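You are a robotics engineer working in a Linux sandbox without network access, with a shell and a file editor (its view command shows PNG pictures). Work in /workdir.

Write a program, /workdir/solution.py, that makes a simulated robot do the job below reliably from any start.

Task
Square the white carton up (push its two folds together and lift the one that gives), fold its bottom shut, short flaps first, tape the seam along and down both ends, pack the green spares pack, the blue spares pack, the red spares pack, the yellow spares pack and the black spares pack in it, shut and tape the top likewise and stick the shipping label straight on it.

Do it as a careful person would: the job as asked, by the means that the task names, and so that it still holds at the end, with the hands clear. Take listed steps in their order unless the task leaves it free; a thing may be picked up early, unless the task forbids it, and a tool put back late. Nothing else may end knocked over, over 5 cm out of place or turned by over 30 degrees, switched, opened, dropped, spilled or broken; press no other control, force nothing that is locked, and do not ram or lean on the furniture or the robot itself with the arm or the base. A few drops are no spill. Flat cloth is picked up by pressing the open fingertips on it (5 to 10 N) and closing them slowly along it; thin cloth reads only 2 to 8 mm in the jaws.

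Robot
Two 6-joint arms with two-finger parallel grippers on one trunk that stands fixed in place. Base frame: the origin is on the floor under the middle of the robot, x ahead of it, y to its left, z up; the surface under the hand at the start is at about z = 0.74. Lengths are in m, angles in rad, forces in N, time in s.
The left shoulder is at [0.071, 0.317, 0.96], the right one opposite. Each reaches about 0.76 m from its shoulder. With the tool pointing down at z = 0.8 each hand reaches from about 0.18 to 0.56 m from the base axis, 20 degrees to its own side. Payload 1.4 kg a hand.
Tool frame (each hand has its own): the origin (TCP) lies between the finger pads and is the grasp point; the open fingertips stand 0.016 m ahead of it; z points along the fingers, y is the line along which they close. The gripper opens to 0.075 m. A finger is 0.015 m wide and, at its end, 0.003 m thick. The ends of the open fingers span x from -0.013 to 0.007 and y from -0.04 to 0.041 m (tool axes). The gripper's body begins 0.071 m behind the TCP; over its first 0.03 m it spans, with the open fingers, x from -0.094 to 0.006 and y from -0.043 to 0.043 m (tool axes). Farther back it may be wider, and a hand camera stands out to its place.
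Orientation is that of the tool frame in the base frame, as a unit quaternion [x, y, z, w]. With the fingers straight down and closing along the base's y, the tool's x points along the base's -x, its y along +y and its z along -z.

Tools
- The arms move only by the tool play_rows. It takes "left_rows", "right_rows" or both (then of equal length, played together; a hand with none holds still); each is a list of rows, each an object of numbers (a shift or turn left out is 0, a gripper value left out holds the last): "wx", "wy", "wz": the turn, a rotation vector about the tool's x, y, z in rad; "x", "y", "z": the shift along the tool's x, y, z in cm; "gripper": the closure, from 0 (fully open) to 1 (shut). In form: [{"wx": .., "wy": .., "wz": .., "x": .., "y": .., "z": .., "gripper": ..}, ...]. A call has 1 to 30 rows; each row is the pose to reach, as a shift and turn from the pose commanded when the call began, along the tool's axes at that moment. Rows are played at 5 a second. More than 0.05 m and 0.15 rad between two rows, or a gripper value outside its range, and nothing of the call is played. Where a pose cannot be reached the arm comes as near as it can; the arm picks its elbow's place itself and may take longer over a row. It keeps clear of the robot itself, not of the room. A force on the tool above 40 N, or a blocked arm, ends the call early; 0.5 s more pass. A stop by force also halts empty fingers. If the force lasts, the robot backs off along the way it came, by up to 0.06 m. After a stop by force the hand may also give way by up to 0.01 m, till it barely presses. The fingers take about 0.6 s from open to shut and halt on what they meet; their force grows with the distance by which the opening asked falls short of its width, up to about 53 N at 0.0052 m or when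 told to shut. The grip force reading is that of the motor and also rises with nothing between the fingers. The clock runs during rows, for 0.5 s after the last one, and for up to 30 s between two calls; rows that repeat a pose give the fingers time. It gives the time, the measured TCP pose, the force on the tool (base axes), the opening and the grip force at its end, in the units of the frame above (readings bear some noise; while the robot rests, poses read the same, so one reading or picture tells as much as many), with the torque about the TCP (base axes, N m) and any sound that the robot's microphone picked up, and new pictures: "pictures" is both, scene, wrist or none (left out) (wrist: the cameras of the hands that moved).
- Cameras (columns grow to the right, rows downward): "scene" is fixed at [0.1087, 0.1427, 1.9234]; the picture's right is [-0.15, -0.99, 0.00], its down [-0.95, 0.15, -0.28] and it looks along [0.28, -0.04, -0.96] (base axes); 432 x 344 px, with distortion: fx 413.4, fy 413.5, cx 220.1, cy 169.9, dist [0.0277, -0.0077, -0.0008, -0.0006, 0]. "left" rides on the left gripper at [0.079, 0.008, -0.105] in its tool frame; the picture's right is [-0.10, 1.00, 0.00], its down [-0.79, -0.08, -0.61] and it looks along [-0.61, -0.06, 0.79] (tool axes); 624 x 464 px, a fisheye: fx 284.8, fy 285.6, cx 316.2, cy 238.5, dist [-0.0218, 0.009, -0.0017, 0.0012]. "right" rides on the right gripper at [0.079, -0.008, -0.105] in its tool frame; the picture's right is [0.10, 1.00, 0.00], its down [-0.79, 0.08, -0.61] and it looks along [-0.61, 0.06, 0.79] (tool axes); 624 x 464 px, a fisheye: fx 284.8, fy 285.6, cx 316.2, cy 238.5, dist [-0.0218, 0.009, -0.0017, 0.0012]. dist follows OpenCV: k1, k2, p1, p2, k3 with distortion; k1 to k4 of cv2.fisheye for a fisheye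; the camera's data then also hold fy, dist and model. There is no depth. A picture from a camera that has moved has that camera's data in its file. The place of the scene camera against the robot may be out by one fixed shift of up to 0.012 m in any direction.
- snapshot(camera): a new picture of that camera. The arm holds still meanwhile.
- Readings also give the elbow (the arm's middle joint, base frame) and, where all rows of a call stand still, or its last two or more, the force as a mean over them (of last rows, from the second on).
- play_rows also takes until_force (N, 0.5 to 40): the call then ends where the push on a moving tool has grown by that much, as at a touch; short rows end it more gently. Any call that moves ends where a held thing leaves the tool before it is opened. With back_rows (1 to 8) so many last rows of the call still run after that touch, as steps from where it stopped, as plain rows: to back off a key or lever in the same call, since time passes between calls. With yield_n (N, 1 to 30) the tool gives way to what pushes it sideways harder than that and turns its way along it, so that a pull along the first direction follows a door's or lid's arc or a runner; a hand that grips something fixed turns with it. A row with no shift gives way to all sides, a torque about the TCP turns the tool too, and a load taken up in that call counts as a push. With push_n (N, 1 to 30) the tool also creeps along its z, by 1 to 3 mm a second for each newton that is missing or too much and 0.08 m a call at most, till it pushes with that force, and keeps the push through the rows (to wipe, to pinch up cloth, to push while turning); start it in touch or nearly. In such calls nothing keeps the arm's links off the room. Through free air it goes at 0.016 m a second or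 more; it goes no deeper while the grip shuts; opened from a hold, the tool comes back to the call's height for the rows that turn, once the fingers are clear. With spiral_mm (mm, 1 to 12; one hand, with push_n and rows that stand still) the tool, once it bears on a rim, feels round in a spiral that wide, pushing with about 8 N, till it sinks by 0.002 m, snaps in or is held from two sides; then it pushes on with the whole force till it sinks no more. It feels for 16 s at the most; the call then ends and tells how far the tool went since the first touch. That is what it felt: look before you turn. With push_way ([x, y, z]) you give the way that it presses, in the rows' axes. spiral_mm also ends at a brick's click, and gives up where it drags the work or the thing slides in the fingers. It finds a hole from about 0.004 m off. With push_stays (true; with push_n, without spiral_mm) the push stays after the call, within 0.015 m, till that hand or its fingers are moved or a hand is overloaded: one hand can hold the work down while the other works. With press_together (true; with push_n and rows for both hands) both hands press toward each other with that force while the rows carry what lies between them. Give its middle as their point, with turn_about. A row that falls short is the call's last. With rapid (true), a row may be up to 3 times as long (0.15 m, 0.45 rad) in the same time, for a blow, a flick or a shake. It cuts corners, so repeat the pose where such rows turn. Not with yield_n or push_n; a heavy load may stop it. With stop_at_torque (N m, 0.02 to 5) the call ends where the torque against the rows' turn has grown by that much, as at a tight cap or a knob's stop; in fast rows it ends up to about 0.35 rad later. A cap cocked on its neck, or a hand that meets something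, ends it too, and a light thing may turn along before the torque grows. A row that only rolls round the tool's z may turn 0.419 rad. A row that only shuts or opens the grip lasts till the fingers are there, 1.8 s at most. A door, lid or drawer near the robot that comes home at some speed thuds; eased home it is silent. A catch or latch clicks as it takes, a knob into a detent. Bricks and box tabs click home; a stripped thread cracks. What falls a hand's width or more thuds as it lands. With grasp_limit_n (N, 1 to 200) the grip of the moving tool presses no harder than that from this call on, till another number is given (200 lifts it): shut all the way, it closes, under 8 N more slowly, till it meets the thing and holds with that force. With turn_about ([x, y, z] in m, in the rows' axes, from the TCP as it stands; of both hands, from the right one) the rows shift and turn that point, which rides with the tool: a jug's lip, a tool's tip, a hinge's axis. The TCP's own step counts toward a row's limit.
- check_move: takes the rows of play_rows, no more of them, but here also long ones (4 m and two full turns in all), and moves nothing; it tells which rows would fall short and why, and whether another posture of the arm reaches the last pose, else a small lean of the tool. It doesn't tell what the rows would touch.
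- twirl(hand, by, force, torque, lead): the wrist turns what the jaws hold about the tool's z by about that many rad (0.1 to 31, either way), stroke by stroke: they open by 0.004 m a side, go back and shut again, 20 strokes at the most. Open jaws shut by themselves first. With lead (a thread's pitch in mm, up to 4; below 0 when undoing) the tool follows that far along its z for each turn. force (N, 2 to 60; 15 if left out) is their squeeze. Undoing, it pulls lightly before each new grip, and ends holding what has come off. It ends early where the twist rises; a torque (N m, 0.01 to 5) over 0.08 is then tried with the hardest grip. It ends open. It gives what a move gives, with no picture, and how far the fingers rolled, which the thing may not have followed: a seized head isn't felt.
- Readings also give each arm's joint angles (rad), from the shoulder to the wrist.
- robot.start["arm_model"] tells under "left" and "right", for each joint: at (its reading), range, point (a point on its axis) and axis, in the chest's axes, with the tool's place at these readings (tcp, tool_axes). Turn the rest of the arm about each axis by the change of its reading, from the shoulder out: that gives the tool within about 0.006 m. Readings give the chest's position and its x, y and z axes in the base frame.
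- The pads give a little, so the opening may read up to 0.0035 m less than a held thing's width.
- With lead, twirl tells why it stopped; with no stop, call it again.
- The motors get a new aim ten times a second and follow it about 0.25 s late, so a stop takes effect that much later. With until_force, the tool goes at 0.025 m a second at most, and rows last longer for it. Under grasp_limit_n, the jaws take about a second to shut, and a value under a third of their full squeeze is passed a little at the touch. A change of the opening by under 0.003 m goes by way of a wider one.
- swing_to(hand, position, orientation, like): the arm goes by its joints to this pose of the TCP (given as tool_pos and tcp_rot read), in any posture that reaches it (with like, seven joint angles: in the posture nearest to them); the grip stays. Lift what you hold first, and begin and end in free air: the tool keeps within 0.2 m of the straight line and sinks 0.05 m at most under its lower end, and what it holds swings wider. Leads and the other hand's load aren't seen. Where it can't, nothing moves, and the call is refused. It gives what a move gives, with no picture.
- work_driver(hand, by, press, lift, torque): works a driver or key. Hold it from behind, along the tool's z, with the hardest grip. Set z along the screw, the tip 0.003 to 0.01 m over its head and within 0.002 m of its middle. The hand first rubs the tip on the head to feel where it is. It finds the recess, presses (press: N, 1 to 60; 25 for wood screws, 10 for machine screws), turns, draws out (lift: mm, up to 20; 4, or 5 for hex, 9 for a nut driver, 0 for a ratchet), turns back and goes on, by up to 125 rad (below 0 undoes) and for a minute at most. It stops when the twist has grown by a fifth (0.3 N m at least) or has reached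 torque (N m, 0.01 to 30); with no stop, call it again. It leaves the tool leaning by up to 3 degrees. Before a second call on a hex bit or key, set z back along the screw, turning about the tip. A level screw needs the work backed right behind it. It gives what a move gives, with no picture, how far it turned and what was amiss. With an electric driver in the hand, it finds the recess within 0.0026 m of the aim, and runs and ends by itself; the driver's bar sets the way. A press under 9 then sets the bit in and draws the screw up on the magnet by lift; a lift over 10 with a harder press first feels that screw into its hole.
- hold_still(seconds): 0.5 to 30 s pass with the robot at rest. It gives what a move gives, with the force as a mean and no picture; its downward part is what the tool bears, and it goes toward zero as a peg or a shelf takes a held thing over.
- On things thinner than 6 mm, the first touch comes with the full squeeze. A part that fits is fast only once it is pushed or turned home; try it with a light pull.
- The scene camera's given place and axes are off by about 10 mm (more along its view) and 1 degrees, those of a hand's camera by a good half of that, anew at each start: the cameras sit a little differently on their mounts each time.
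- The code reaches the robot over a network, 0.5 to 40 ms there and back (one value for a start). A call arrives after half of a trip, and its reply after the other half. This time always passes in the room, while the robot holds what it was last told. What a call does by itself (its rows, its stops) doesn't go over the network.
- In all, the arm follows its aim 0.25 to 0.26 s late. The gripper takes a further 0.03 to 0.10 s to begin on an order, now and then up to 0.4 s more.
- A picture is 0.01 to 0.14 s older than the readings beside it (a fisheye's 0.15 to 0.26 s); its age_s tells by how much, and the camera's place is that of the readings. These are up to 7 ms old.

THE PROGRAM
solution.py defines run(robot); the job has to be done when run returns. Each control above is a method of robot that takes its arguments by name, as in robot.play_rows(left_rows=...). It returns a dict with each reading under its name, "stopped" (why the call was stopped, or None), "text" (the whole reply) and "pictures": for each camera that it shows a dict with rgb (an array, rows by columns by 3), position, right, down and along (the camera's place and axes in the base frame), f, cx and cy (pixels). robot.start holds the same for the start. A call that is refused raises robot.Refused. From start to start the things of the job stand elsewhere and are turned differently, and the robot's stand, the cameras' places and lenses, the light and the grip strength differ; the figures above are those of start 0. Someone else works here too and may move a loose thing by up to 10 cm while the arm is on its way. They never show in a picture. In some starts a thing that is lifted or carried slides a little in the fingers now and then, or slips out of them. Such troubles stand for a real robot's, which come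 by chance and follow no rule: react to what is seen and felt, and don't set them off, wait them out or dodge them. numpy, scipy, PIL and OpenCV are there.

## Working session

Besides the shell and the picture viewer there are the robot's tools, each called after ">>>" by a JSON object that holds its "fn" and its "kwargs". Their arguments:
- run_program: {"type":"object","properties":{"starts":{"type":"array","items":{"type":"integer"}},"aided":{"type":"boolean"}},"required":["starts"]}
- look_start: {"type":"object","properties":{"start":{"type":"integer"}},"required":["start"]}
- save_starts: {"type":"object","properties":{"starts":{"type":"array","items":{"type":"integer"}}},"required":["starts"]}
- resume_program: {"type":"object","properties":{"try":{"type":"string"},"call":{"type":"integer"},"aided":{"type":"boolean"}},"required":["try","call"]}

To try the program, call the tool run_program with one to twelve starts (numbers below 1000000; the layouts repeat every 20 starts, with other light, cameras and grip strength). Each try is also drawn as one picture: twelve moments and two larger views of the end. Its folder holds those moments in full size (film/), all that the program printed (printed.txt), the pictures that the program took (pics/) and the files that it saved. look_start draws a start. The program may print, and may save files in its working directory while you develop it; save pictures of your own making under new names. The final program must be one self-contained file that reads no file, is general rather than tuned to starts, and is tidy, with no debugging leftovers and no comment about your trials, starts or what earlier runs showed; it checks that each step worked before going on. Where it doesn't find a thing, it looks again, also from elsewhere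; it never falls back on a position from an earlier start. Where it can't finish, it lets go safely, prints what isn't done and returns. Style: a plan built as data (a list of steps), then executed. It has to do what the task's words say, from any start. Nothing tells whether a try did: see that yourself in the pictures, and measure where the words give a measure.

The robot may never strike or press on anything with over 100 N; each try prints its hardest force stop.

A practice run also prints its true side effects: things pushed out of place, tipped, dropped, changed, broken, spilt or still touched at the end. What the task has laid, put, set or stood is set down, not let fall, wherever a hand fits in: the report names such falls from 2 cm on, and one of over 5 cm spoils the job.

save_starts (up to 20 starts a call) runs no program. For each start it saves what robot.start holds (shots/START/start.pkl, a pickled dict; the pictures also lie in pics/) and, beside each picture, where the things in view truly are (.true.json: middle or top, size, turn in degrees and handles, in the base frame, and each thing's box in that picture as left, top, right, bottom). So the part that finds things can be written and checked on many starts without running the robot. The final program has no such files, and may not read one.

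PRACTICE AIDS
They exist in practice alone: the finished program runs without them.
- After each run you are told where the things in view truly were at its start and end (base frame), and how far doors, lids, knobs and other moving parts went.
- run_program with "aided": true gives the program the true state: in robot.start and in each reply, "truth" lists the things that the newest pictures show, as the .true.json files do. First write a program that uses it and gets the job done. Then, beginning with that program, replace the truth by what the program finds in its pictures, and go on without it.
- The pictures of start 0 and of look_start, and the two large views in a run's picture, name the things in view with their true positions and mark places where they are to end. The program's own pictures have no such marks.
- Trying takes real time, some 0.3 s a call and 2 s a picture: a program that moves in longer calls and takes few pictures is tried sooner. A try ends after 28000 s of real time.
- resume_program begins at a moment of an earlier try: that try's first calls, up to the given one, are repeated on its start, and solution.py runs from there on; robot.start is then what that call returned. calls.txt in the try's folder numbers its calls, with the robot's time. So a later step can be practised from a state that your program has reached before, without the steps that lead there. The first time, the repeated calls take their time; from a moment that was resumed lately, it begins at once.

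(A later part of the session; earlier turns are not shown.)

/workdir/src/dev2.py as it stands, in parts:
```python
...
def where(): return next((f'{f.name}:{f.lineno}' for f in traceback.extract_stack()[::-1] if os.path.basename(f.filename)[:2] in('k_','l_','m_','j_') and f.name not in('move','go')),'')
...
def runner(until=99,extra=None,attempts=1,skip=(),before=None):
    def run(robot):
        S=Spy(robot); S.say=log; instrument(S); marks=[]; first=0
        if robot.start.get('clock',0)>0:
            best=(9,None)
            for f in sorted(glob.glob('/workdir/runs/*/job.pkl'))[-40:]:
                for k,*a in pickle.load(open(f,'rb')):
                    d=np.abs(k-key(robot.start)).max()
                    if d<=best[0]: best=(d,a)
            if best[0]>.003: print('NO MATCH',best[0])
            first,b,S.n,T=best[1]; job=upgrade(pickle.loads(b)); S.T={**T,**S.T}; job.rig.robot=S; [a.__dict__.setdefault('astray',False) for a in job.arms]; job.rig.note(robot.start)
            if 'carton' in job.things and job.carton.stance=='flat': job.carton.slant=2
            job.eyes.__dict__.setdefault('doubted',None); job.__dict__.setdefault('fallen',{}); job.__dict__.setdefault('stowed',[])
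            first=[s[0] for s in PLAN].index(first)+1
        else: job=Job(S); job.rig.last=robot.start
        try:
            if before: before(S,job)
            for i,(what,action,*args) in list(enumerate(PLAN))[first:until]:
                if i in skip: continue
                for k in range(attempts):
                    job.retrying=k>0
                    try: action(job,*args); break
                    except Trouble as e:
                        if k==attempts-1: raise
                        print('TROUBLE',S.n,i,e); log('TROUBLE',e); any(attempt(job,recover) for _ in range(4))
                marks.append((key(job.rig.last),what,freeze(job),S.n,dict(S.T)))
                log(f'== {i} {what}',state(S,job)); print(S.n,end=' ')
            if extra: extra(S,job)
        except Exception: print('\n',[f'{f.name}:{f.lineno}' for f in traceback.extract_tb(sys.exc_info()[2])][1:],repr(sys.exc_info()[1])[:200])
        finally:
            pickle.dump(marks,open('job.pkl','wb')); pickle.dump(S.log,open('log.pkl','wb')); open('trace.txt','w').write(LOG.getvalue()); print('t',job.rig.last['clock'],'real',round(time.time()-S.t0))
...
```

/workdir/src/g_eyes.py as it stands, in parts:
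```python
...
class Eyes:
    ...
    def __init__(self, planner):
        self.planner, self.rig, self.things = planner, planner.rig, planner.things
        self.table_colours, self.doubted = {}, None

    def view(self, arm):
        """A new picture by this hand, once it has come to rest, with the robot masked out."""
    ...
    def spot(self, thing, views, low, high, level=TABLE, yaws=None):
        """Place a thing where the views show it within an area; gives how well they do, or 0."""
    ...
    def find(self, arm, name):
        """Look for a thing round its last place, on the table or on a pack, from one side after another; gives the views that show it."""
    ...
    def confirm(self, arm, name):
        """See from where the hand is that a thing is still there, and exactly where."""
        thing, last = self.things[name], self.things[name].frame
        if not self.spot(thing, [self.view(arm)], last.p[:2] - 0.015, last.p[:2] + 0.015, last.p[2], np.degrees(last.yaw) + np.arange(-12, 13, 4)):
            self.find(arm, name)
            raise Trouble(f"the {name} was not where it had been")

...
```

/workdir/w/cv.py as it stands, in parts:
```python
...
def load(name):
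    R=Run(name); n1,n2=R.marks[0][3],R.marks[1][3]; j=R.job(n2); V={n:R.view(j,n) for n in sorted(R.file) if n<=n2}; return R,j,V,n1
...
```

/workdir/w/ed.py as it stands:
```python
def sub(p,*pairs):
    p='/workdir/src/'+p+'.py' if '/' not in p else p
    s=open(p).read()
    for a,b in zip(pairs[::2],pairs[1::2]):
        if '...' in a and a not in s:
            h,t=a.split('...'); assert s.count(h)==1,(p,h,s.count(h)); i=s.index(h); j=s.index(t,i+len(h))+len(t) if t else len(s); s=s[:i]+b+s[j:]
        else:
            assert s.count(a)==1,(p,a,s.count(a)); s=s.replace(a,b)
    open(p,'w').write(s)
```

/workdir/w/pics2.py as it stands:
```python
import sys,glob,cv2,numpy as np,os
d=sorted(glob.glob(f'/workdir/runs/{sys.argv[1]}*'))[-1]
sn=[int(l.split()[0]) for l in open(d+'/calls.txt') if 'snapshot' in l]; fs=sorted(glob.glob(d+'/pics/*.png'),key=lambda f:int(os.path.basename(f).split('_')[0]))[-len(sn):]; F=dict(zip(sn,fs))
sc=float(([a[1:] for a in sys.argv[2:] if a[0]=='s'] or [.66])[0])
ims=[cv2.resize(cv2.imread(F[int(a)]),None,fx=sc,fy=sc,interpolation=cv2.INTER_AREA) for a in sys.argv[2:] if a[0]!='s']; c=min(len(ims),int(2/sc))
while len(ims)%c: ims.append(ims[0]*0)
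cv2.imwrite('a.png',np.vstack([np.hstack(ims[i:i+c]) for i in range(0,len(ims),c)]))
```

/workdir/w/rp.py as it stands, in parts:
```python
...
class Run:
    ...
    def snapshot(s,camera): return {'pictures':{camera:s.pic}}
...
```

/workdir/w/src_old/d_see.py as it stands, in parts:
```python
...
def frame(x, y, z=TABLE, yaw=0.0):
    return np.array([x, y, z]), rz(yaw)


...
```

```bash
cd /workdir/w; python pics2.py 119_start149 129 130 133 134 150 151 158 159 s0.5 2>&1 | tail -1; sed -n 40,174p ../src/i_layout.py
```

```text
def label_knack(feeder):
    def keys(arm, carton, tilt, *hold):
        return (label_pinching(offered_label(feeder), tilt, *hold)[:2] + label_holding(offered_label(feeder), LABEL_PEEL, tilt, *hold)
                + label_holding(label_place(carton.top), [LABEL_LAY[0], LABEL_LAY[-1], (-0.04, 0.012)], LABEL_TILT, *hold))

    styles = [(tilt, slew, camera) for tilt in (25, 35, 45, 55) for slew in sorted(range(-75, 16, 15), key=abs) for camera in (1, -1) if camera * slew >= -45]
    return Knack("right", "handle the label", keys, styles, 0.02, touch=("carton", "feeder"), enough=0.012)


DAB_STYLES = sorted(product((0, 15, 30), (0, 20, -20, 35, -35), (0, -90, 90)), key=lambda style: np.abs(style) @ [1, 1, 0.3])
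FOLD_STYLES = [(0, 0), (10, 0), (-10, 0), (0, 12), (20, 0), (-20, 0), (10, 12), (0, 24), (10, 24), (-30, 0), (20, 32)]
BACK = Knack("left", "back the carton", lambda arm, carton, *style: [backing(carton.frame, *key, style) for key in ((0, 0.01, 0.05), (0, 0.01, 0), (65, 0, 0))],
             FOLD_STYLES, enough=0.012)
PRY = Knack("right", "pry the carton", lambda arm, carton, *style: [prying(carton.frame, *key, style) for key in ((2, 0.015, 0.05), (2, 0.015, 0), (75, 0, 0))],
            FOLD_STYLES)
LIFT_FOLD = Knack("right", "lift the fold", lambda arm, carton, *style: [bending(carton.frame, *key, style) for key in ((20, 0.03, 0.03), (20, 0, 0), (65, 0, 0))],
                  FOLD_STYLES, 0.045)
SQUARE = [Knack("left", "back the carton", lambda arm, carton: [backing(carton.frame, 95, out, out) for out in (0, 0.04)]),
          Knack("right", "bend the carton", lambda arm, carton: [bending(carton.frame, 65, 0.06, 0.04), bending(carton.frame, 129)], width=0.02)]
HOIST = [Knack(hand, "lift the carton", lambda arm, carton: [hoisting(arm, carton, up) for up in (0, 0.055)], width=0.05) for hand in SIDE]
FOLD = [Knack(hand, "fold a short flap", lambda arm, carton: [folding(arm, carton.top, *key) for key in ((0, 0.035), (60,), (124,))],
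              raised=("far", "near")) for hand in SIDE]
SINK = Knack("right", "hold the short flaps", lambda arm, carton: [sinking(arm, carton.top, *key) for key in ((0.04,), (0.085,), (0.11, -0.01))], width=0.025)
PINCH = {"far": pinch_knack("far", [(55, 1), (50, 1)], raised=["near"], enough=0.018),
         "near": pinch_knack("near", product((80, 90, 70, 100), (-1, 1)))}
CREASE = Knack("right", "crease the flaps", lambda arm, carton: [creasing(arm, carton.top, flap, 85, off) for flap in PINCH for off in (0, 0.065)])
STRADDLE = Knack("left", "hold the seam", lambda arm, carton: [straddling(arm, carton.top, up) for up in (0, 0.06)], width=JAWS)
TAPE = {stance: tape_knack(stance) for stance in TAPING_TILTS}
ANCHOR = Knack("left", "hold the carton down", lambda *where: anchoring(*where) + [anchoring(*where)[2].but(push=np.array([0, 3, -13]))],
               product((-0.01, -0.04, 0.025), (27, 31, 23, 35, 19), (10, 22, -3), (-50, -25, -75, -100)),
               beside=lambda carton: taping(carton, TAPE_ON[-1:] + TAPE_DOWN), enough=0.016)
PRESS = Knack("left", "press the label", lambda arm, carton: [label_pressing(arm, carton.top, along, 0.03) for along in (0.045, -0.045)], width=0.045)
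SEAL = [PINCH["near"], PINCH["far"], STRADDLE, CREASE, SINK, *FOLD, ANCHOR]
STOW = [stow_knack(make_pack(colour), berth) for colour, berth in BERTHS.items()]

# Where the carton is worked on: its stance there, the work, and the places (x, y, yaw) to choose from.
STATIONS = {
    "square": ("tube", SQUARE + clamp_knacks(TURN_FROM), ((0.42, 0.4, 0.44, 0.38), (0.04, 0, 0.08), (0,))),
    "turn": ("on flaps", clamp_knacks(TURN_TO) + HOIST, ((0.42, 0.4, 0.44), (0, 0.04), (0,))),
    "bottom": ("on flaps", [TAPE["on flaps"]] + SEAL + clamp_knacks(TURN_FROM) + HOIST, ((0.45, 0.43, 0.47, 0.41), (-0.06, -0.08, -0.04, -0.1, -0.02), (4, 0, 10))),
    "pack": ("upright", clamp_knacks(TURN_TO) + HOIST + STOW, ((0.42, 0.4, 0.44), (0.04, 0, 0.08), (0,))),
    "top": ("upright", [TAPE["upright"]] + SEAL + clamp_knacks(*SLIDING_SLOPES) + HOIST,
            ((0.47, 0.45, 0.49, 0.43), (-0.11, -0.1, -0.08, -0.06, -0.04, -0.01), (0, 4, 10, -6))),
    "label": ("upright", clamp_knacks(SLIDING) + [PRESS], ((0.42, 0.39, 0.45, 0.36, 0.48), (0, 0.04, 0.08, 0.12, 0.16), (0,))),
}


def prying_place(flat):
    """The flat carton where it is opened: as it lies, or farther out if its flaps would rise against the robot's trunk."""
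    nearest = flat.frame(flat.solids[0])[:, 0].min()
    return Carton(Frame(flat.frame.p + X * (0 if nearest > 0.172 else 0.22 - nearest), flat.frame.R))


def places_near(frame, xs, ys, yaws, lever=0.0):
    """A grid of places on the table, the nearest to a frame first; a turn counts as much as it moves the end of the lever."""
    distance = lambda place: np.hypot(*(frame.p[:2] - place[:2])) + lever * abs(wrap(rad(place[2]) - frame.yaw, 2 * np.pi))
    return (standing(x, y, rad(yaw)) for x, y, yaw in sorted(product(xs, ys, yaws), key=distance))


class Layout:
    """Chooses where and in what style the work is done, and keeps the room for it free."""

    def __init__(self, planner):
        self.planner, self.rig, self.things = planner, planner.rig, planner.things
        self.stations, self.reserved = {}, NOTHING

    def fixtures(self):
        return {name: self.things[name] for name in ("table", "sheet", "feeder")}

    def try_knack(self, knack, carton, things, beat=-1.0):
        """The room that a knack has at a carton, its best style, and balls that outline the arm at it."""
        arm, shut = getattr(self.rig, knack.hand), Carton(carton.frame, carton.stance, shut=90)
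        shut.flaps.update(dict.fromkeys(knack.raised, 0))
        shut.hollow = len(knack.raised) == 4
        partner = np.vstack([NOTHING] + [self.planner.posed(self.rig.right, goal, **TAPE[carton.stance].shape) for goal in knack.beside(carton)])
        keys = lambda *style: knack.keys(arm, carton, *style)
        room, style = self.planner.best(arm, knack.styles, keys, beat, knack.enough, touch=knack.touch, things={**things, "carton": shut},
                                        partner=partner, **knack.shape)
        return room, style, [] if style is None else [self.planner.posed(arm, goal, **knack.shape) for goal in keys(*style)]

    def style(self, knack, carton=None):
        style = self.try_knack(knack, carton or self.things["carton"], self.things, TIGHT)[1]
        if style is None:
            raise Trouble(f"the {knack.hand} hand has no room to {knack.what}")
        return style

    def choose_station(self, name, gun, more_knacks=()):
        """Choose the place that leaves a station's work the most room; gives balls that outline that work."""
        stance, knacks, choices = STATIONS[name]
        fixed, least, needed = self.fixtures(), 0.1 ** 2, None
        for x, y, yaw in product(*choices):
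            carton = Carton(standing(x, y, rad(yaw)), stance)
            balls = [carton.frame.balls(carton.balls())]
            lack = min(box_gaps(balls[0], [box for thing in (*fixed.values(), *gun.values()) for box in thing.boxes()]).min() - ROOMY, 0) ** 2
            for knack in (*knacks, *more_knacks):
                if lack < least:
                    things = fixed if knack in (*TAPE.values(), *more_knacks) else {**fixed, **gun}
                    room, _, outlines = self.try_knack(knack, carton, things, knack.enough - np.sqrt(least - lack) - 0.001)
                    lack, balls = lack + max(knack.enough - room, 0) ** 2, balls + outlines * (knack not in TAPE.values())
            if lack < least:
                least, self.stations[name], needed = lack - 1e-5, carton, np.vstack(balls)
        if needed is None:
            raise Trouble("the table has no room for the work")
        return needed

    def choose_stations(self, **gun):
        """Choose all stations but the last, clear of the tape gun if that is to stay where it lies."""
        flat = self.stations["pry"] = prying_place(self.things["carton"])
        needed = [balls for knack in (BACK, PRY, LIFT_FOLD) for balls in self.try_knack(knack, flat, self.fixtures())[2]]
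        needed.append(flat.frame.balls(flat.balls()))
        before = flat.frame
        for name in list(STATIONS)[:-1]:
            needed.append(self.choose_station(name, gun))
            carton = self.stations[name]
            needed += [before.toward(carton.frame, share).balls(carton.balls()) for share in (0, 0.33, 0.67)]
            before = carton.frame
        needed = np.vstack(needed)
        self.reserved = needed[needed[:, 2] - needed[:, 3] < TABLE + 0.1]

    def spare(self, thing):
        """How far a thing is from the room that the work needs."""
        return box_gaps(self.reserved, thing.boxes()).min()

    def on_table(self, thing, frame):
        return np.all(np.abs(self.things["table"].frame.local(frame(np.vstack(thing.solids[-3:])))[:, :2]) < HALF_TABLE - 0.02)

    def free_places(self, name, frames, apart, spare=-1.0):
        """Those of these places where a thing can be lowered onto the table, clear of the others and of the work."""
        thing = self.things[name]
        others, balls = [box for other in self.things if other != name for box in self.things[other].boxes()], thing.balls()
        balls = np.r_[balls, Frame(UP * 0.035).balls(balls)]
        for frame in frames:
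            if self.on_table(thing, frame) and box_gaps(frame.balls(balls), others).min() > apart and self.spare(thing.moved(frame)) > spare:
                yield frame
```

View /workdir/w/a.png

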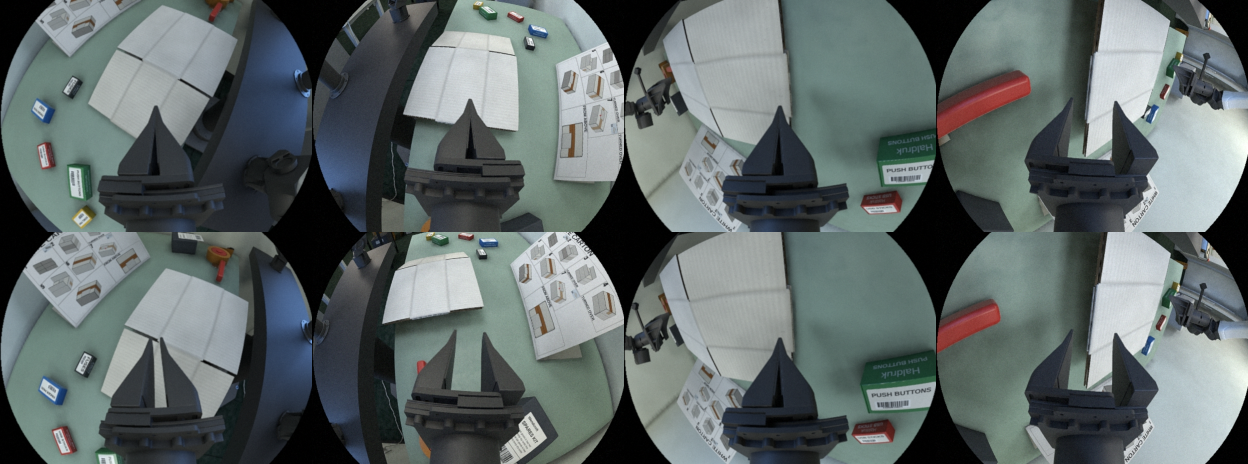

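```bash
cd /workdir/w; python - <<'E'
from ed import *
sub('g_eyes',
'self.table_colours, self.doubted = {}, None','self.table_colours, self.doubted, self.vouched = {}, None, None',
'''        """See from where the hand is that a thing is still there, and exactly where."""
        thing, last = self.things[name], self.things[name].frame
        if not self.spot(thing, [self.view(arm)], last.p[:2] - 0.015, last.p[:2] + 0.015, last.p[2], np.degrees(last.yaw) + np.arange(-12, 13, 4)):
            self.find(arm, name)
''','''        """See from where the hand is that a thing is still there, and exactly where, unless a better look has just settled that doubt."""
        thing, last = self.things[name], self.things[name].frame
        settled, self.vouched = last is self.vouched, None
        if not (self.spot(thing, [self.view(arm)], last.p[:2] - 0.015, last.p[:2] + 0.015, last.p[2], np.degrees(last.yaw) + np.arange(-12, 13, 4)) or settled):
            self.find(arm, name)
            if np.linalg.norm(thing.frame.p - last.p) < 0.01:
                self.vouched = thing.frame
''')
sub('dev2',"job.eyes.__dict__.setdefault('doubted',None);","job.eyes.__dict__.setdefault('doubted',None); job.eyes.__dict__.setdefault('vouched',None);")
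E
cat > ../solution.py <<'E'
import sys; sys.path.insert(0,'/workdir/src')
from dev2 import *
run=runner(until=5,attempts=3)
E
```

```text
(no output)
```

>>> {"fn": "run_program", "kwargs": {"starts": [149,150], "aided": true}}

```text
start 149: the program ran to its end; ended at 291 s after 154 calls; force stops 0; side effects: none; picture: runs/120_start149/film.png
truly, at the start (base frame, m): spares pack middle [0.358, 0.436, 0.76], turned 116.0 degrees; white carton inside top [0.294, 0.23, 0.828], turned -93.0 degrees; spares pack middle [0.623, 0.438, 0.756], turned 4.0 degrees; spares pack middle [0.527, 0.545, 0.753], turned 138.0 degrees; spares pack middle [0.331, 0.624, 0.755], turned 76.0 degrees; spares pack middle [0.528, 0.251, 0.752], turned 32.0 degrees; shipping label middle [0.465, -0.347, 0.815], turned -70.0 degrees; white carton back bottom flap middle [0.236, 0.063, 0.752], turned to 0.0 degrees (shut 90.0, open 0.0); white carton left bottom flap middle [0.25, 0.268, 0.749], turned to 0.0 degrees (shut 90.0, open 0.0); white carton back wall middle [0.33, 0.059, 0.752], turned to 178.0 degrees (shut 90.0, open 0.0); white carton front bottom flap middle [0.245, 0.233, 0.742], turned to 0.0 degrees (shut 90.0, open 0.0); white carton left wall middle [0.34, 0.263, 0.749], turned to 2.0 degrees (shut 90.0, open 0.0); white carton back top flap middle [0.424, 0.054, 0.752], turned to 0.0 degrees (shut 90.0, open 0.0); white carton left top flap middle [0.43, 0.259, 0.749], turned to 0.0 degrees (shut 90.0, open 0.0); white carton front top flap middle [0.432, 0.224, 0.742], turned to 0.0 degrees (shut 90.0, open 0.0); red tape gun middle [0.413, -0.156, 0.769], turned 2.0 degrees
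truly, at the end (base frame, m): white carton middle [0.441, 0.038, 0.742], turned -92.0 degrees; spares pack middle [0.381, 0.526, 0.76], turned 120.0 degrees; spares pack middle [0.623, 0.438, 0.756], turned 4.0 degrees; spares pack middle [0.527, 0.545, 0.753], turned 138.0 degrees; spares pack middle [0.331, 0.624, 0.755], turned 76.0 degrees; spares pack middle [0.555, 0.323, 0.752], turned 90.0 degrees; shipping label middle [0.465, -0.347, 0.815], turned -70.0 degrees; white carton right wall middle [0.436, -0.078, 0.829], turned to 93.4 degrees (shut 90.0, open 0.0); white carton left bottom flap middle [0.356, 0.169, 0.828], turned to 0.0 degrees (shut 90.0, open 0.0); white carton right bottom flap middle [0.346, -0.074, 0.828], turned to -0.0 degrees (shut 90.0, open 0.0); white carton left wall middle [0.446, 0.165, 0.828], turned to 93.4 degrees (shut 90.0, open 0.0); white carton right top flap middle [0.525, -0.082, 0.828], turned to -0.0 degrees (shut 90.0, open 0.0); white carton back bottom flap middle [0.347, 0.053, 0.915], turned to 0.0 degrees (shut 90.0, open 0.0); white carton back wall middle [0.441, 0.049, 0.915], turned to 86.6 degrees (shut 90.0, open 0.0); red tape gun middle [0.296, -0.273, 0.769], turned -90.0 degrees; white carton left top flap middle [0.536, 0.161, 0.828], turned to 0.0 degrees (shut 90.0, open 0.0)
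truly, parts that move: white carton back bottom flap turns from 90 (shut) to 0 (open) degrees: 0 at the start, 0 to 0 on the way, 0 at the end; white carton left bottom flap turns from 90 (shut) to 0 (open) degrees: 0 at the start, 0 to 0 on the way, 0 at the end; white carton back wall turns from 90 (shut) to 0 (open) degrees: 178 at the start, 45 to 178 on the way, 86.6 at the end; white carton front bottom flap turns from 90 (shut) to 0 (open) degrees: 0 at the start, 0 to 0.5 on the way, 0.5 at the end; white carton left wall turns from 90 (shut) to 0 (open) degrees: 2 at the start, 2 to 106.4 on the way, 93.4 at the end; white carton back top flap turns from 90 (shut) to 0 (open) degrees: 0 at the start, 0 to 0 on the way, 0 at the end; white carton left top flap turns from 90 (shut) to 0 (open) degrees: 0 at the start, 0 to 0 on the way, 0 at the end; white carton front top flap turns from 90 (shut) to 0 (open) degrees: 0 at the start, 0 to 0 on the way, 0 at the end
55 76 87 109 154 t 290.9 real 277

start 150: the program ran to its end; ended at 410 s after 213 calls; force stops 0; side effects: none; picture: runs/120_start150/film.png
truly, at the start (base frame, m): spares pack middle [0.359, 0.288, 0.76], turned -14.0 degrees; white carton inside top [0.334, 0.088, 0.828], turned -105.0 degrees; spares pack middle [0.606, 0.267, 0.756], turned -89.0 degrees; spares pack middle [0.566, 0.017, 0.753], turned -98.0 degrees; spares pack middle [0.275, 0.375, 0.755], turned 42.0 degrees; spares pack middle [0.641, 0.06, 0.752], turned 118.0 degrees; shipping label middle [0.45, -0.461, 0.815], turned -114.0 degrees; white carton back bottom flap middle [0.242, -0.064, 0.752], turned to 0.0 degrees (shut 90.0, open 0.0); white carton back wall middle [0.333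, -0.088, 0.752], turned to 178.0 degrees (shut 90.0, open 0.0); white carton left bottom flap middle [0.3, 0.133, 0.749], turned to 0.0 degrees (shut 90.0, open 0.0); white carton left wall middle [0.386, 0.11, 0.749], turned to 2.0 degrees (shut 90.0, open 0.0); white carton front bottom flap middle [0.287, 0.1, 0.742], turned to 0.0 degrees (shut 90.0, open 0.0); white carton back top flap middle [0.423, -0.113, 0.752], turned to 0.0 degrees (shut 90.0, open 0.0); white carton left top flap middle [0.473, 0.086, 0.749], turned to 0.0 degrees (shut 90.0, open 0.0); white carton front top flap middle [0.468, 0.051, 0.742], turned to 0.0 degrees (shut 90.0, open 0.0); red tape gun middle [0.413, -0.306, 0.769], turned 2.0 degrees
truly, at the end (base frame, m): white carton middle [0.443, -0.003, 0.742], turned -91.0 degrees; spares pack middle [0.357, 0.449, 0.76], turned -91.0 degrees; spares pack middle [0.532, 0.474, 0.756], turned -59.0 degrees; spares pack middle [0.432, 0.552, 0.753], turned -60.0 degrees; spares pack middle [0.275, 0.375, 0.755], turned 42.0 degrees; spares pack middle [0.531, 0.349, 0.752], turned 90.0 degrees; shipping label middle [0.45, -0.461, 0.815], turned -114.0 degrees; white carton right bottom flap middle [0.351, -0.12, 0.828], turned to 0.0 degrees (shut 90.0, open 0.0); white carton right wall middle [0.441, -0.121, 0.829], turned to 92.4 degrees (shut 90.0, open 0.0); white carton left bottom flap middle [0.355, 0.123, 0.829], turned to 0.0 degrees (shut 90.0, open 0.0); white carton left wall middle [0.445, 0.122, 0.829], turned to 92.4 degrees (shut 90.0, open 0.0); white carton right top flap middle [0.531, -0.123, 0.828], turned to -0.0 degrees (shut 90.0, open 0.0); white carton back bottom flap middle [0.349, 0.005, 0.915],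 turned to 0.0 degrees (shut 90.0, open 0.0); white carton back wall middle [0.443, 0.004, 0.915], turned to 87.6 degrees (shut 90.0, open 0.0); white carton left top flap middle [0.535, 0.121, 0.829], turned to 0.0 degrees (shut 90.0, open 0.0); white carton back top flap middle [0.537, 0.003, 0.915], turned to 0.0 degrees (shut 90.0, open 0.0)
truly, parts that move: white carton back bottom flap turns from 90 (shut) to 0 (open) degrees: 0 at the start, 0 to 0 on the way, 0 at the end; white carton back wall turns from 90 (shut) to 0 (open) degrees: 178 at the start, 45.4 to 178 on the way, 87.6 at the end; white carton left bottom flap turns from 90 (shut) to 0 (open) degrees: 0 at the start, 0 to 0 on the way, 0 at the end; white carton left wall turns from 90 (shut) to 0 (open) degrees: 2 at the start, 2 to 106.4 on the way, 92.4 at the end; white carton front bottom flap turns from 90 (shut) to 0 (open) degrees: 0 at the start, 0 to 0.8 on the way, 0.8 at the end; white carton back top flap turns from 90 (shut) to 0 (open) degrees: 0 at the start, 0 to 0 on the way, 0 at the end; white carton left top flap turns from 90 (shut) to 0 (open) degrees: 0 at the start, 0 to 0 on the way, 0 at the end; white carton front top flap turns from 90 (shut) to 0 (open) degrees: 0 at the start, 0 to 0 on the way, 0 at the end
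55 76 87 169 213 t 410.2 real 371
```

```bash
cd /workdir/w; for s in 149 150; do grep "^#" ../runs/120_start$s/trace.txt | tail -18; python - <<E
import pickle
L=pickle.load(open('/workdir/runs/120_start$s/log.pkl','rb'))
for e in L[-28:]:
    t=e[3].get('text','')
    if e[1]=='swing_to' or 'reach' in t or 'meet' in t: print(e[0],e[1],e[2] if e[1]=='swing_to' else '',t[:420].replace('\n',' '))
E
done
```

```text
#121 t=207 squeeze:33 L e[ -4 -10   3] F[ 1 27  0] w0.0 m0.71 R e[ 5 11  3] F[ -5 -30   0] w0.0 m0.86  
#122 t=212 squeeze:33 L e[ 0  0 -1] F[-2  1  0] w0.0 m0.62 R e[2 3 2] F[-3 -6  2] w0.0 m0.68  
#123 t=214 squeeze:33 L e[ 0 -3  2] F[-3  0  0] w0.0 m0.55 R e[4 8 2] F[-3 -5 -1] w0.0 m0.62  
#125 t=225 squeeze:33 L e[ 0 -1  0] F[1 1 0] w0.0 m0.71 R e[-1  0  0] F[-1 -2  3] w0.0 m0.83  
#126 t=227 pry_open:71 L e[1 0 0] F[ 1  0 -1] w0.0 m0.59 R e[-1  0 -1] F[ 2  2 -1] w0.0 m0.83  
#127 t=231 find_tube:14 L e[-3 -1 -1] F[1 1 0] w0.0 m0.35 R e[-2  0 -2] F[ 4  0 -1] w0.0 m0.33  
#131 t=239 square_up:86 L e[-1  0  0] F[-1  0  2] w0.0 m0.53 R e[-1  0 -1] F[0 0 2] w44.5 m0.79  
#135 t=242 back_up:22 L e[ 1  4 -4] F[-1  2 11] w0.0 m0.67 R e[1 0 0] F[ 0 -1  2] w44.5 m0.82  
#136 t=243 back_up:26 L e[ 0  2 -1] F[0 2 5] w0.0 m0.67  
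#137 t=244 square_up:88 R e[1 1 0] F[ 0 -1  1] w20.6 m0.82  
#138 t=249 squeeze:33 L e[ 1 -1  0] F[-2 -1  0] w0.0 m0.57 R e[2 3 0] F[-3 -4  1] w22.3 m0.92  
#142 t=258 squeeze:33 L e[ 2 -1  0] F[-1  1 -1] w0.0 m0.68 R e[1 4 1] F[-4 -2  1] w21.0 m0.64  
#143 t=259 square_up:94 R e[ 3  3 -1] F[-3  0  6] w21.0 m0.63  
#144 t=260 square_up:96 L e[ 3 -1  0] F[ 1  0 -3] w0.0 m0.68  
#145 t=262 rest:36 L e[ 1 -4  0] F[2 0 1] w0.0 m0.17  
#146 t=264 square_up:98 R e[ 5  4 -7] F[-4 -3  1] w20.8 m0.27  
#149 t=284 square_up:101 R e[0 0 0] F[-5  1 -1] w20.6 m0.24  
#151 t=290 find_tube:14 L e[-2 -2 -1] F[ 0 -1  3] w0.0 m0.51 R e[-2  1 -1] F[ 3 -1 -1] w20.6 m0.29  
140 swing_to {'hand': 'right', 'position': [0.37346437182715836, -0.02339372795531111, 0.9122059880043724], 'orientation': [0.0006534533783280397, 0.9190931819784424, 0.39403954160016524, 0.00036809639513655016]} clock: 252.0 left_tool_pos: [0.3743, 0.3045, 0.7618] left_tcp_rot: [0.044, 0.934, -0.355, 0.014] left_contact_force: [0.8, 1.4, -1.4] left_torque: [-0.02, 0.01, 0.04] left_gripper_width: 0.0 left_finger_force: 44.9 left_joint angles: [-0.302, 0.834, 0.0, 1.754, 0.817, 0.887, -0.49] left_elbow: [0.2658, 0.3638, 1.137] right_tool_pos: [0.3743, -0.0232, 0.913] right_tcp_rot: [0.008, 0.919, 0.393, 0.002] right_contact_fo
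141 swing_to {'hand': 'left', 'position': [0.3843050858669999, 0.27533102129850184, 0.7721725075699764], 'orientation': [0.021353527409302697, 0.9195199492704456, -0.3923280607242847, 0.010285063401818942]} clock: 252.7 left_tool_pos: [0.3827, 0.2868, 0.7646] left_tcp_rot: [0.042, 0.931, -0.362, 0.011] left_contact_force: [-2.7, 2.8, 0.2] left_torque: [0.12, 0.07, -0.05] left_gripper_width: 0.0 left_finger_force: 45.0 left_joint angles: [-0.255, 0.84, 0.0, 1.738, 0.805, 0.862, -0.435] left_elbow: [0.269, 0.355, 1.136] right_tool_pos: [0.3732, -0.0239, 0.9133] right_tcp_rot: [0.005, 0.919, 0.393, 0.001] right_contact_for
#182 t=326 squeeze:33 L e[-5 -8  3] F[10 28 -1] w0.0 m0.70 R e[10  7  2] F[ -7 -29   0] w0.0 m0.77  
#183 t=331 squeeze:33 L e[ 1 -1  1] F[-3  3  0] w0.0 m0.63 R e[3 4 2] F[ 0 -4  1] w0.0 m0.82  
#184 t=333 squeeze:33 L e[ 0 -4  1] F[-5  0  1] w0.0 m0.58 R e[7 7 1] F[-4 -4 -1] w0.0 m0.79  
#186 t=344 squeeze:33 L e[-1 -1 -1] F[-1  0 -1] w0.0 m0.70 R e[-3 -1  1] F[-1 -1  2] w0.0 m0.78  
#187 t=346 pry_open:71 L e[ 1  1 -1] F[ 4  0 -2] w0.0 m0.58 R e[-1 -2  0] F[ 3  2 -1] w0.0 m0.74  
#189 t=354 find_tube:14 L e[-1 -1 -1] F[1 1 0] w0.0 m0.31 R e[0 1 0] F[0 0 0] w0.0 m0.30  
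#193 t=361 square_up:86 L e[1 0 2] F[-3  0  1] w0.0 m0.53 R e[1 1 0] F[-1  1  1] w45.5 m0.57  
#197 t=365 back_up:22 L e[ 2  5 -7] F[5 2 8] w0.0 m0.65 R e[-3  1  0] F[-2 -1  2] w45.5 m0.52  
#198 t=366 back_up:26 L e[ 0  4 -1] F[-3  2  3] w0.0 m0.66  
#199 t=366 square_up:88 R e[-3  2 -1] F[-2  0  1] w21.5 m0.52  
#200 t=371 squeeze:33 L e[ 0 -3  1] F[-4  1  0] w0.0 m0.60 R e[3 4 6] F[ 0 -1  1] w21.5 m0.69  
#201 t=377 squeeze:33 L e[ 0 -1  0] F[0 2 0] w0.0 m0.63 R e[2 4 1] F[-1 -1  0] w20.9 m0.65  
#202 t=378 square_up:94 R e[ 4  3 -2] F[-5 -1  6] w21.2 m0.65  
#203 t=378 square_up:96 L e[ 3 -1  0] F[ 4  1 -2] w0.0 m0.62  
#204 t=381 rest:36 L e[ 0  2 -1] F[3 0 1] w0.0 m0.16  
#205 t=383 square_up:98 R e[ 4  4 -6] F[-4 -1  3] w20.9 m0.53  
#208 t=404 square_up:101 R e[-1  1  0] F[2 0 1] w20.9 m0.19  
#210 t=409 find_tube:14 L e[-1 -2 -1] F[1 0 2] w0.0 m0.44 R e[-2  1 -1] F[ 3 -2  0] w20.9 m0.43  
```

```bash
cd /workdir; cat > solution.py <<'E'
import cv2
def run(robot):
    print(robot.start['text'])
    ims=[cv2.resize(robot.snapshot(camera=c)['pictures'][c]['rgb'][...,::-1],(500,372)) for c in ('scene','left','right')]
    import numpy as np
    cv2.imwrite('three.png',np.hstack(ims))
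E
```

```text
(no output)
```

>>> {"fn": "resume_program", "kwargs": {"try": "119_start149", "call": 141}}

```text
start 149: the program ran to its end; ended at 275 s after 3 calls; force stops 1, the hardest at 40 N; side effects: ship carton right is still touched; ship carton left is still touched; picture: runs/121_start149/film.png
truly, at the start (base frame, m): spares pack middle [0.358, 0.436, 0.76], turned 116.0 degrees; white carton inside top [0.294, 0.23, 0.828], turned -93.0 degrees; spares pack middle [0.623, 0.438, 0.756], turned 4.0 degrees; spares pack middle [0.527, 0.545, 0.753], turned 138.0 degrees; spares pack middle [0.331, 0.624, 0.755], turned 76.0 degrees; spares pack middle [0.528, 0.251, 0.752], turned 32.0 degrees; shipping label middle [0.465, -0.347, 0.815], turned -70.0 degrees; white carton back bottom flap middle [0.236, 0.063, 0.752], turned to 0.0 degrees (shut 90.0, open 0.0); white carton left bottom flap middle [0.25, 0.268, 0.749], turned to 0.0 degrees (shut 90.0, open 0.0); white carton back wall middle [0.33, 0.059, 0.752], turned to 178.0 degrees (shut 90.0, open 0.0); white carton front bottom flap middle [0.245, 0.233, 0.742], turned to 0.0 degrees (shut 90.0, open 0.0); white carton left wall middle [0.34, 0.263, 0.749], turned to 2.0 degrees (shut 90.0, open 0.0); white carton back top flap middle [0.424, 0.054, 0.752], turned to 0.0 degrees (shut 90.0, open 0.0); white carton left top flap middle [0.43, 0.259, 0.749], turned to 0.0 degrees (shut 90.0, open 0.0); white carton front top flap middle [0.432, 0.224, 0.742], turned to 0.0 degrees (shut 90.0, open 0.0); red tape gun middle [0.413, -0.156, 0.769], turned 2.0 degrees
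truly, at the end (base frame, m): white carton middle [0.343, 0.225, 0.746], turned -93.0 degrees; spares pack middle [0.383, 0.526, 0.76], turned 120.0 degrees; spares pack middle [0.623, 0.438, 0.756], turned 4.0 degrees; spares pack middle [0.527, 0.545, 0.753], turned 138.0 degrees; spares pack middle [0.331, 0.624, 0.755], turned 76.0 degrees; spares pack middle [0.556, 0.322, 0.752], turned 90.0 degrees; shipping label middle [0.465, -0.347, 0.815], turned -70.0 degrees; white carton left wall middle [0.347, 0.314, 0.83], turned to 68.1 degrees (shut 90.0, open 0.0); white carton right wall middle [0.335, 0.07, 0.823], turned to 68.1 degrees (shut 90.0, open 0.0); white carton left bottom flap middle [0.257, 0.318, 0.829], turned to 0.0 degrees (shut 90.0, open 0.0); white carton left top flap middle [0.436, 0.309, 0.83], turned to 0.0 degrees (shut 90.0, open 0.0); white carton back wall middle [0.338, 0.159, 0.906], turned to 111.9 degrees (shut 90.0, open 0.0); white carton right top flap middle [0.424, 0.066, 0.823], turned to -0.0 degrees (shut 90.0, open 0.0); white carton right bottom flap middle [0.245, 0.075, 0.822], turned to -0.0 degrees (shut 90.0, open 0.0); white carton back top flap middle [0.432, 0.154, 0.907], turned to 0.0 degrees (shut 90.0, open 0.0); white carton back bottom flap middle [0.245, 0.163, 0.905], turned to 0.0 degrees (shut 90.0, open 0.0)
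truly, parts that move: white carton back bottom flap turns from 90 (shut) to 0 (open) degrees: 0 at the start, 0 to 0 on the way, 0 at the end; white carton left bottom flap turns from 90 (shut) to 0 (open) degrees: 0 at the start, 0 to 0 on the way, 0 at the end; white carton back wall turns from 90 (shut) to 0 (open) degrees: 178 at the start, 97.1 to 178 on the way, 111.9 at the end; white carton front bottom flap turns from 90 (shut) to 0 (open) degrees: 0 at the start, 0 to 0.8 on the way, 0.7 at the end; white carton left wall turns from 90 (shut) to 0 (open) degrees: 2 at the start, 2 to 82.9 on the way, 68.1 at the end; white carton back top flap turns from 90 (shut) to 0 (open) degrees: 0 at the start, 0 to 0 on the way, 0 at the end; white carton left top flap turns from 90 (shut) to 0 (open) degrees: 0 at the start, 0 to 0 on the way, 0 at the end; white carton front top flap turns from 90 (shut) to 0 (open) degrees: 0 at the start, 0 to 0 on the way, 0 at the end
clock: 274.6
left_tool_pos: [0.3459, 0.3567, 0.762]
left_tcp_rot: [0.049, 0.933, -0.357, 0.015]
left_contact_force: [-1.2, -1.8, 0.0]
left_torque: [-0.03, -0.05, 0.02]
left_gripper_width: 0.0
left_finger_force: 39.3
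left_joint angles: [-0.461, 0.848, 0.0, 1.742, 0.937, 0.934, -0.695]
left_elbow: [0.255, 0.3971, 1.135]
right_tool_pos: [0.3314, 0.034, 0.9125]
right_tcp_rot: [0.013, 0.917, 0.4, 0.004]
right_contact_force: [-1.1, -1.2, 1.2]
right_torque: [0.06, 0.0, -0.02]
right_gripper_width: 0.0208
right_finger_force: 0.6
right_joint angles: [0.593, 0.368, 0.0, 1.93, 0.286, 0.932, 0.813]
right_elbow: [0.1551, -0.236, 1.2059]
left joints allow a turn about the tool's z of: [1.396, -2.793]
right joints allow a turn about the tool's z of: [1.222, -2.967]
chest position: [-0.0001, 0.0001, 0.9601]
chest axes: [[1.0, 0.0, 0.0], [0.0, 1.0, 0.0], [0.0, 0.0, 1.0]]
stops so far: 1, the hardest at 40 N
stopped in row 3 (right hand): the force on the tool passed its limit at 40 N (the readings are from after the stop); the commanded pose is now the measured one
```

```bash
cd /workdir; cat > solution.py <<'E'
def run(robot):
    print(robot.start['text'])
E
python - <<'E'
import pickle,glob,collections,re
C=collections.Counter()
for f in sorted(glob.glob('/workdir/runs/*/log.pkl'))[-90:]:
    try: L=pickle.load(open(f,'rb'))
    except Exception as e: continue
    for e in L:
        s=e[3].get('stopped')
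        if s: C[(e[1],re.sub(r'\d+(\.\d+)?','N',s)[:200])]+=1
for k,v in C.most_common(): print(v,k)
E
```

```text
99 ('play_rows', 'stopped in row N (right hand): the held thing left the tool; the commanded pose is now the measured one')
15 ('play_rows', 'stopped in row N (left hand): the held thing left the tool; the commanded pose is now the measured one')
13 ('swing_to', 'stopped (right hand): the held thing left the tool; the commanded pose is now the measured one')
11 ('play_rows', 'stopped in row N (left hand): the force on the tool passed its limit at N N (the readings are from after the stop); the commanded pose is now the measured one')
11 ('play_rows', 'stopped in row N (right hand): the force on the tool passed its limit at N N (the readings are from after the stop); the commanded pose is now the measured one')
7 ('play_rows', "stopped in row N (right hand): the force on the tool changed by as much as was asked; the commanded pose now lies on the row's line, as far along as the tool got")
4 ('play_rows', "stopped in row N (right hand): the arm was blocked (arm near the robot's body); the commanded pose is now the measured one")
2 ('play_rows', 'stopped in row N (left hand): the arm was blocked (hand on something outside); the commanded pose is now the measured one')
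1 ('play_rows', 'stopped in row N (right hand): the arm was blocked (hand on something outside); the commanded pose is now the measured one')
1 ('play_rows', 'stopped in row N (right hand): the arm was blocked; the commanded pose is now the measured one')
1 ('play_rows', "stopped in row N (left hand): the force on the tool changed by as much as was asked; the commanded pose now lies on the row's line, as far along as the tool got")
```

>>> {"fn": "resume_program", "kwargs": {"try": "119_start149", "call": 138}}

```text
start 149: the program ran to its end; ended at 271 s after 0 calls; force stops 0; side effects: ship carton right is still touched; ship carton left is still touched; picture: runs/122_start149/film.png
truly, at the start (base frame, m): spares pack middle [0.358, 0.436, 0.76], turned 116.0 degrees; white carton inside top [0.294, 0.23, 0.828], turned -93.0 degrees; spares pack middle [0.623, 0.438, 0.756], turned 4.0 degrees; spares pack middle [0.527, 0.545, 0.753], turned 138.0 degrees; spares pack middle [0.331, 0.624, 0.755], turned 76.0 degrees; spares pack middle [0.528, 0.251, 0.752], turned 32.0 degrees; shipping label middle [0.465, -0.347, 0.815], turned -70.0 degrees; white carton back bottom flap middle [0.236, 0.063, 0.752], turned to 0.0 degrees (shut 90.0, open 0.0); white carton left bottom flap middle [0.25, 0.268, 0.749], turned to 0.0 degrees (shut 90.0, open 0.0); white carton back wall middle [0.33, 0.059, 0.752], turned to 178.0 degrees (shut 90.0, open 0.0); white carton front bottom flap middle [0.245, 0.233, 0.742], turned to 0.0 degrees (shut 90.0, open 0.0); white carton left wall middle [0.34, 0.263, 0.749], turned to 2.0 degrees (shut 90.0, open 0.0); white carton back top flap middle [0.424, 0.054, 0.752], turned to 0.0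 degrees (shut 90.0, open 0.0); white carton left top flap middle [0.43, 0.259, 0.749], turned to 0.0 degrees (shut 90.0, open 0.0); white carton front top flap middle [0.432, 0.224, 0.742], turned to 0.0 degrees (shut 90.0, open 0.0); red tape gun middle [0.413, -0.156, 0.769], turned 2.0 degrees
truly, at the end (base frame, m): white carton middle [0.338, 0.233, 0.747], turned -93.0 degrees; spares pack middle [0.383, 0.526, 0.76], turned 120.0 degrees; white carton inside top [0.293, 0.233, 0.833], turned -93.0 degrees; spares pack middle [0.623, 0.438, 0.756], turned 4.0 degrees; spares pack middle [0.527, 0.545, 0.753], turned 138.0 degrees; spares pack middle [0.331, 0.624, 0.755], turned 76.0 degrees; spares pack middle [0.556, 0.322, 0.752], turned 90.0 degrees; shipping label middle [0.465, -0.347, 0.815], turned -70.0 degrees; white carton left wall middle [0.343, 0.32, 0.831], turned to 67.5 degrees (shut 90.0, open 0.0); white carton right wall middle [0.329, 0.077, 0.821], turned to 67.5 degrees (shut 90.0, open 0.0); white carton left bottom flap middle [0.253, 0.325, 0.831], turned to 0.0 degrees (shut 90.0, open 0.0); white carton back wall middle [0.333, 0.163, 0.905], turned to 112.5 degrees (shut 90.0, open 0.0); white carton left top flap middle [0.432, 0.314, 0.832], turned to 0.0 degrees (shut 90.0, open 0.0); white carton right top flap middle [0.418, 0.072, 0.821], turned to -0.0 degrees (shut 90.0, open 0.0); white carton right bottom flap middle [0.239, 0.082, 0.821], turned to -0.0 degrees (shut 90.0, open 0.0); white carton back top flap middle [0.427, 0.158, 0.906], turned to 0.0 degrees (shut 90.0, open 0.0)
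truly, parts that move: white carton back bottom flap turns from 90 (shut) to 0 (open) degrees: 0 at the start, 0 to 0 on the way, 0 at the end; white carton left bottom flap turns from 90 (shut) to 0 (open) degrees: 0 at the start, 0 to 0 on the way, 0 at the end; white carton back wall turns from 90 (shut) to 0 (open) degrees: 178 at the start, 97.1 to 178 on the way, 112.5 at the end; white carton front bottom flap turns from 90 (shut) to 0 (open) degrees: 0 at the start, 0 to 0.8 on the way, 0.8 at the end; white carton left wall turns from 90 (shut) to 0 (open) degrees: 2 at the start, 2 to 82.9 on the way, 67.5 at the end; white carton back top flap turns from 90 (shut) to 0 (open) degrees: 0 at the start, 0 to 0 on the way, 0 at the end; white carton left top flap turns from 90 (shut) to 0 (open) degrees: 0 at the start, 0 to 0 on the way, 0 at the end; white carton front top flap turns from 90 (shut) to 0 (open) degrees: 0 at the start, 0 to 0 on the way, -0 at the end
clock: 271.4
left_tool_pos: [0.3418, 0.3647, 0.7641]
left_tcp_rot: [0.045, 0.934, -0.354, 0.012]
left_contact_force: [0.7, -0.4, -0.4]
left_torque: [-0.06, 0.02, 0.0]
left_gripper_width: 0.0
left_finger_force: 39.3
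left_joint angles: [-0.483, 0.845, 0.0, 1.738, 0.958, 0.949, -0.707]
left_elbow: [0.253, 0.4011, 1.135]
right_tool_pos: [0.3265, 0.0396, 0.9092]
right_tcp_rot: [0.016, 0.92, 0.392, 0.005]
right_contact_force: [0.8, 0.4, 0.0]
right_torque: [0.03, 0.0, -0.05]
right_gripper_width: 0.0214
right_finger_force: 0.6
right_joint angles: [0.618, 0.368, 0.0, 1.937, 0.272, 0.958, 0.836]
right_elbow: [0.1541, -0.233, 1.2059]
left joints allow a turn about the tool's z of: [1.222, -2.793]
right joints allow a turn about the tool's z of: [1.222, -2.967]
chest position: [-0.0001, 0.0001, 0.9601]
chest axes: [[1.0, 0.0, 0.0], [0.0, 1.0, 0.0], [0.0, 0.0, 1.0]]
stopped in row 19 (right hand): the held thing left the tool; the commanded pose is now the measured one
```

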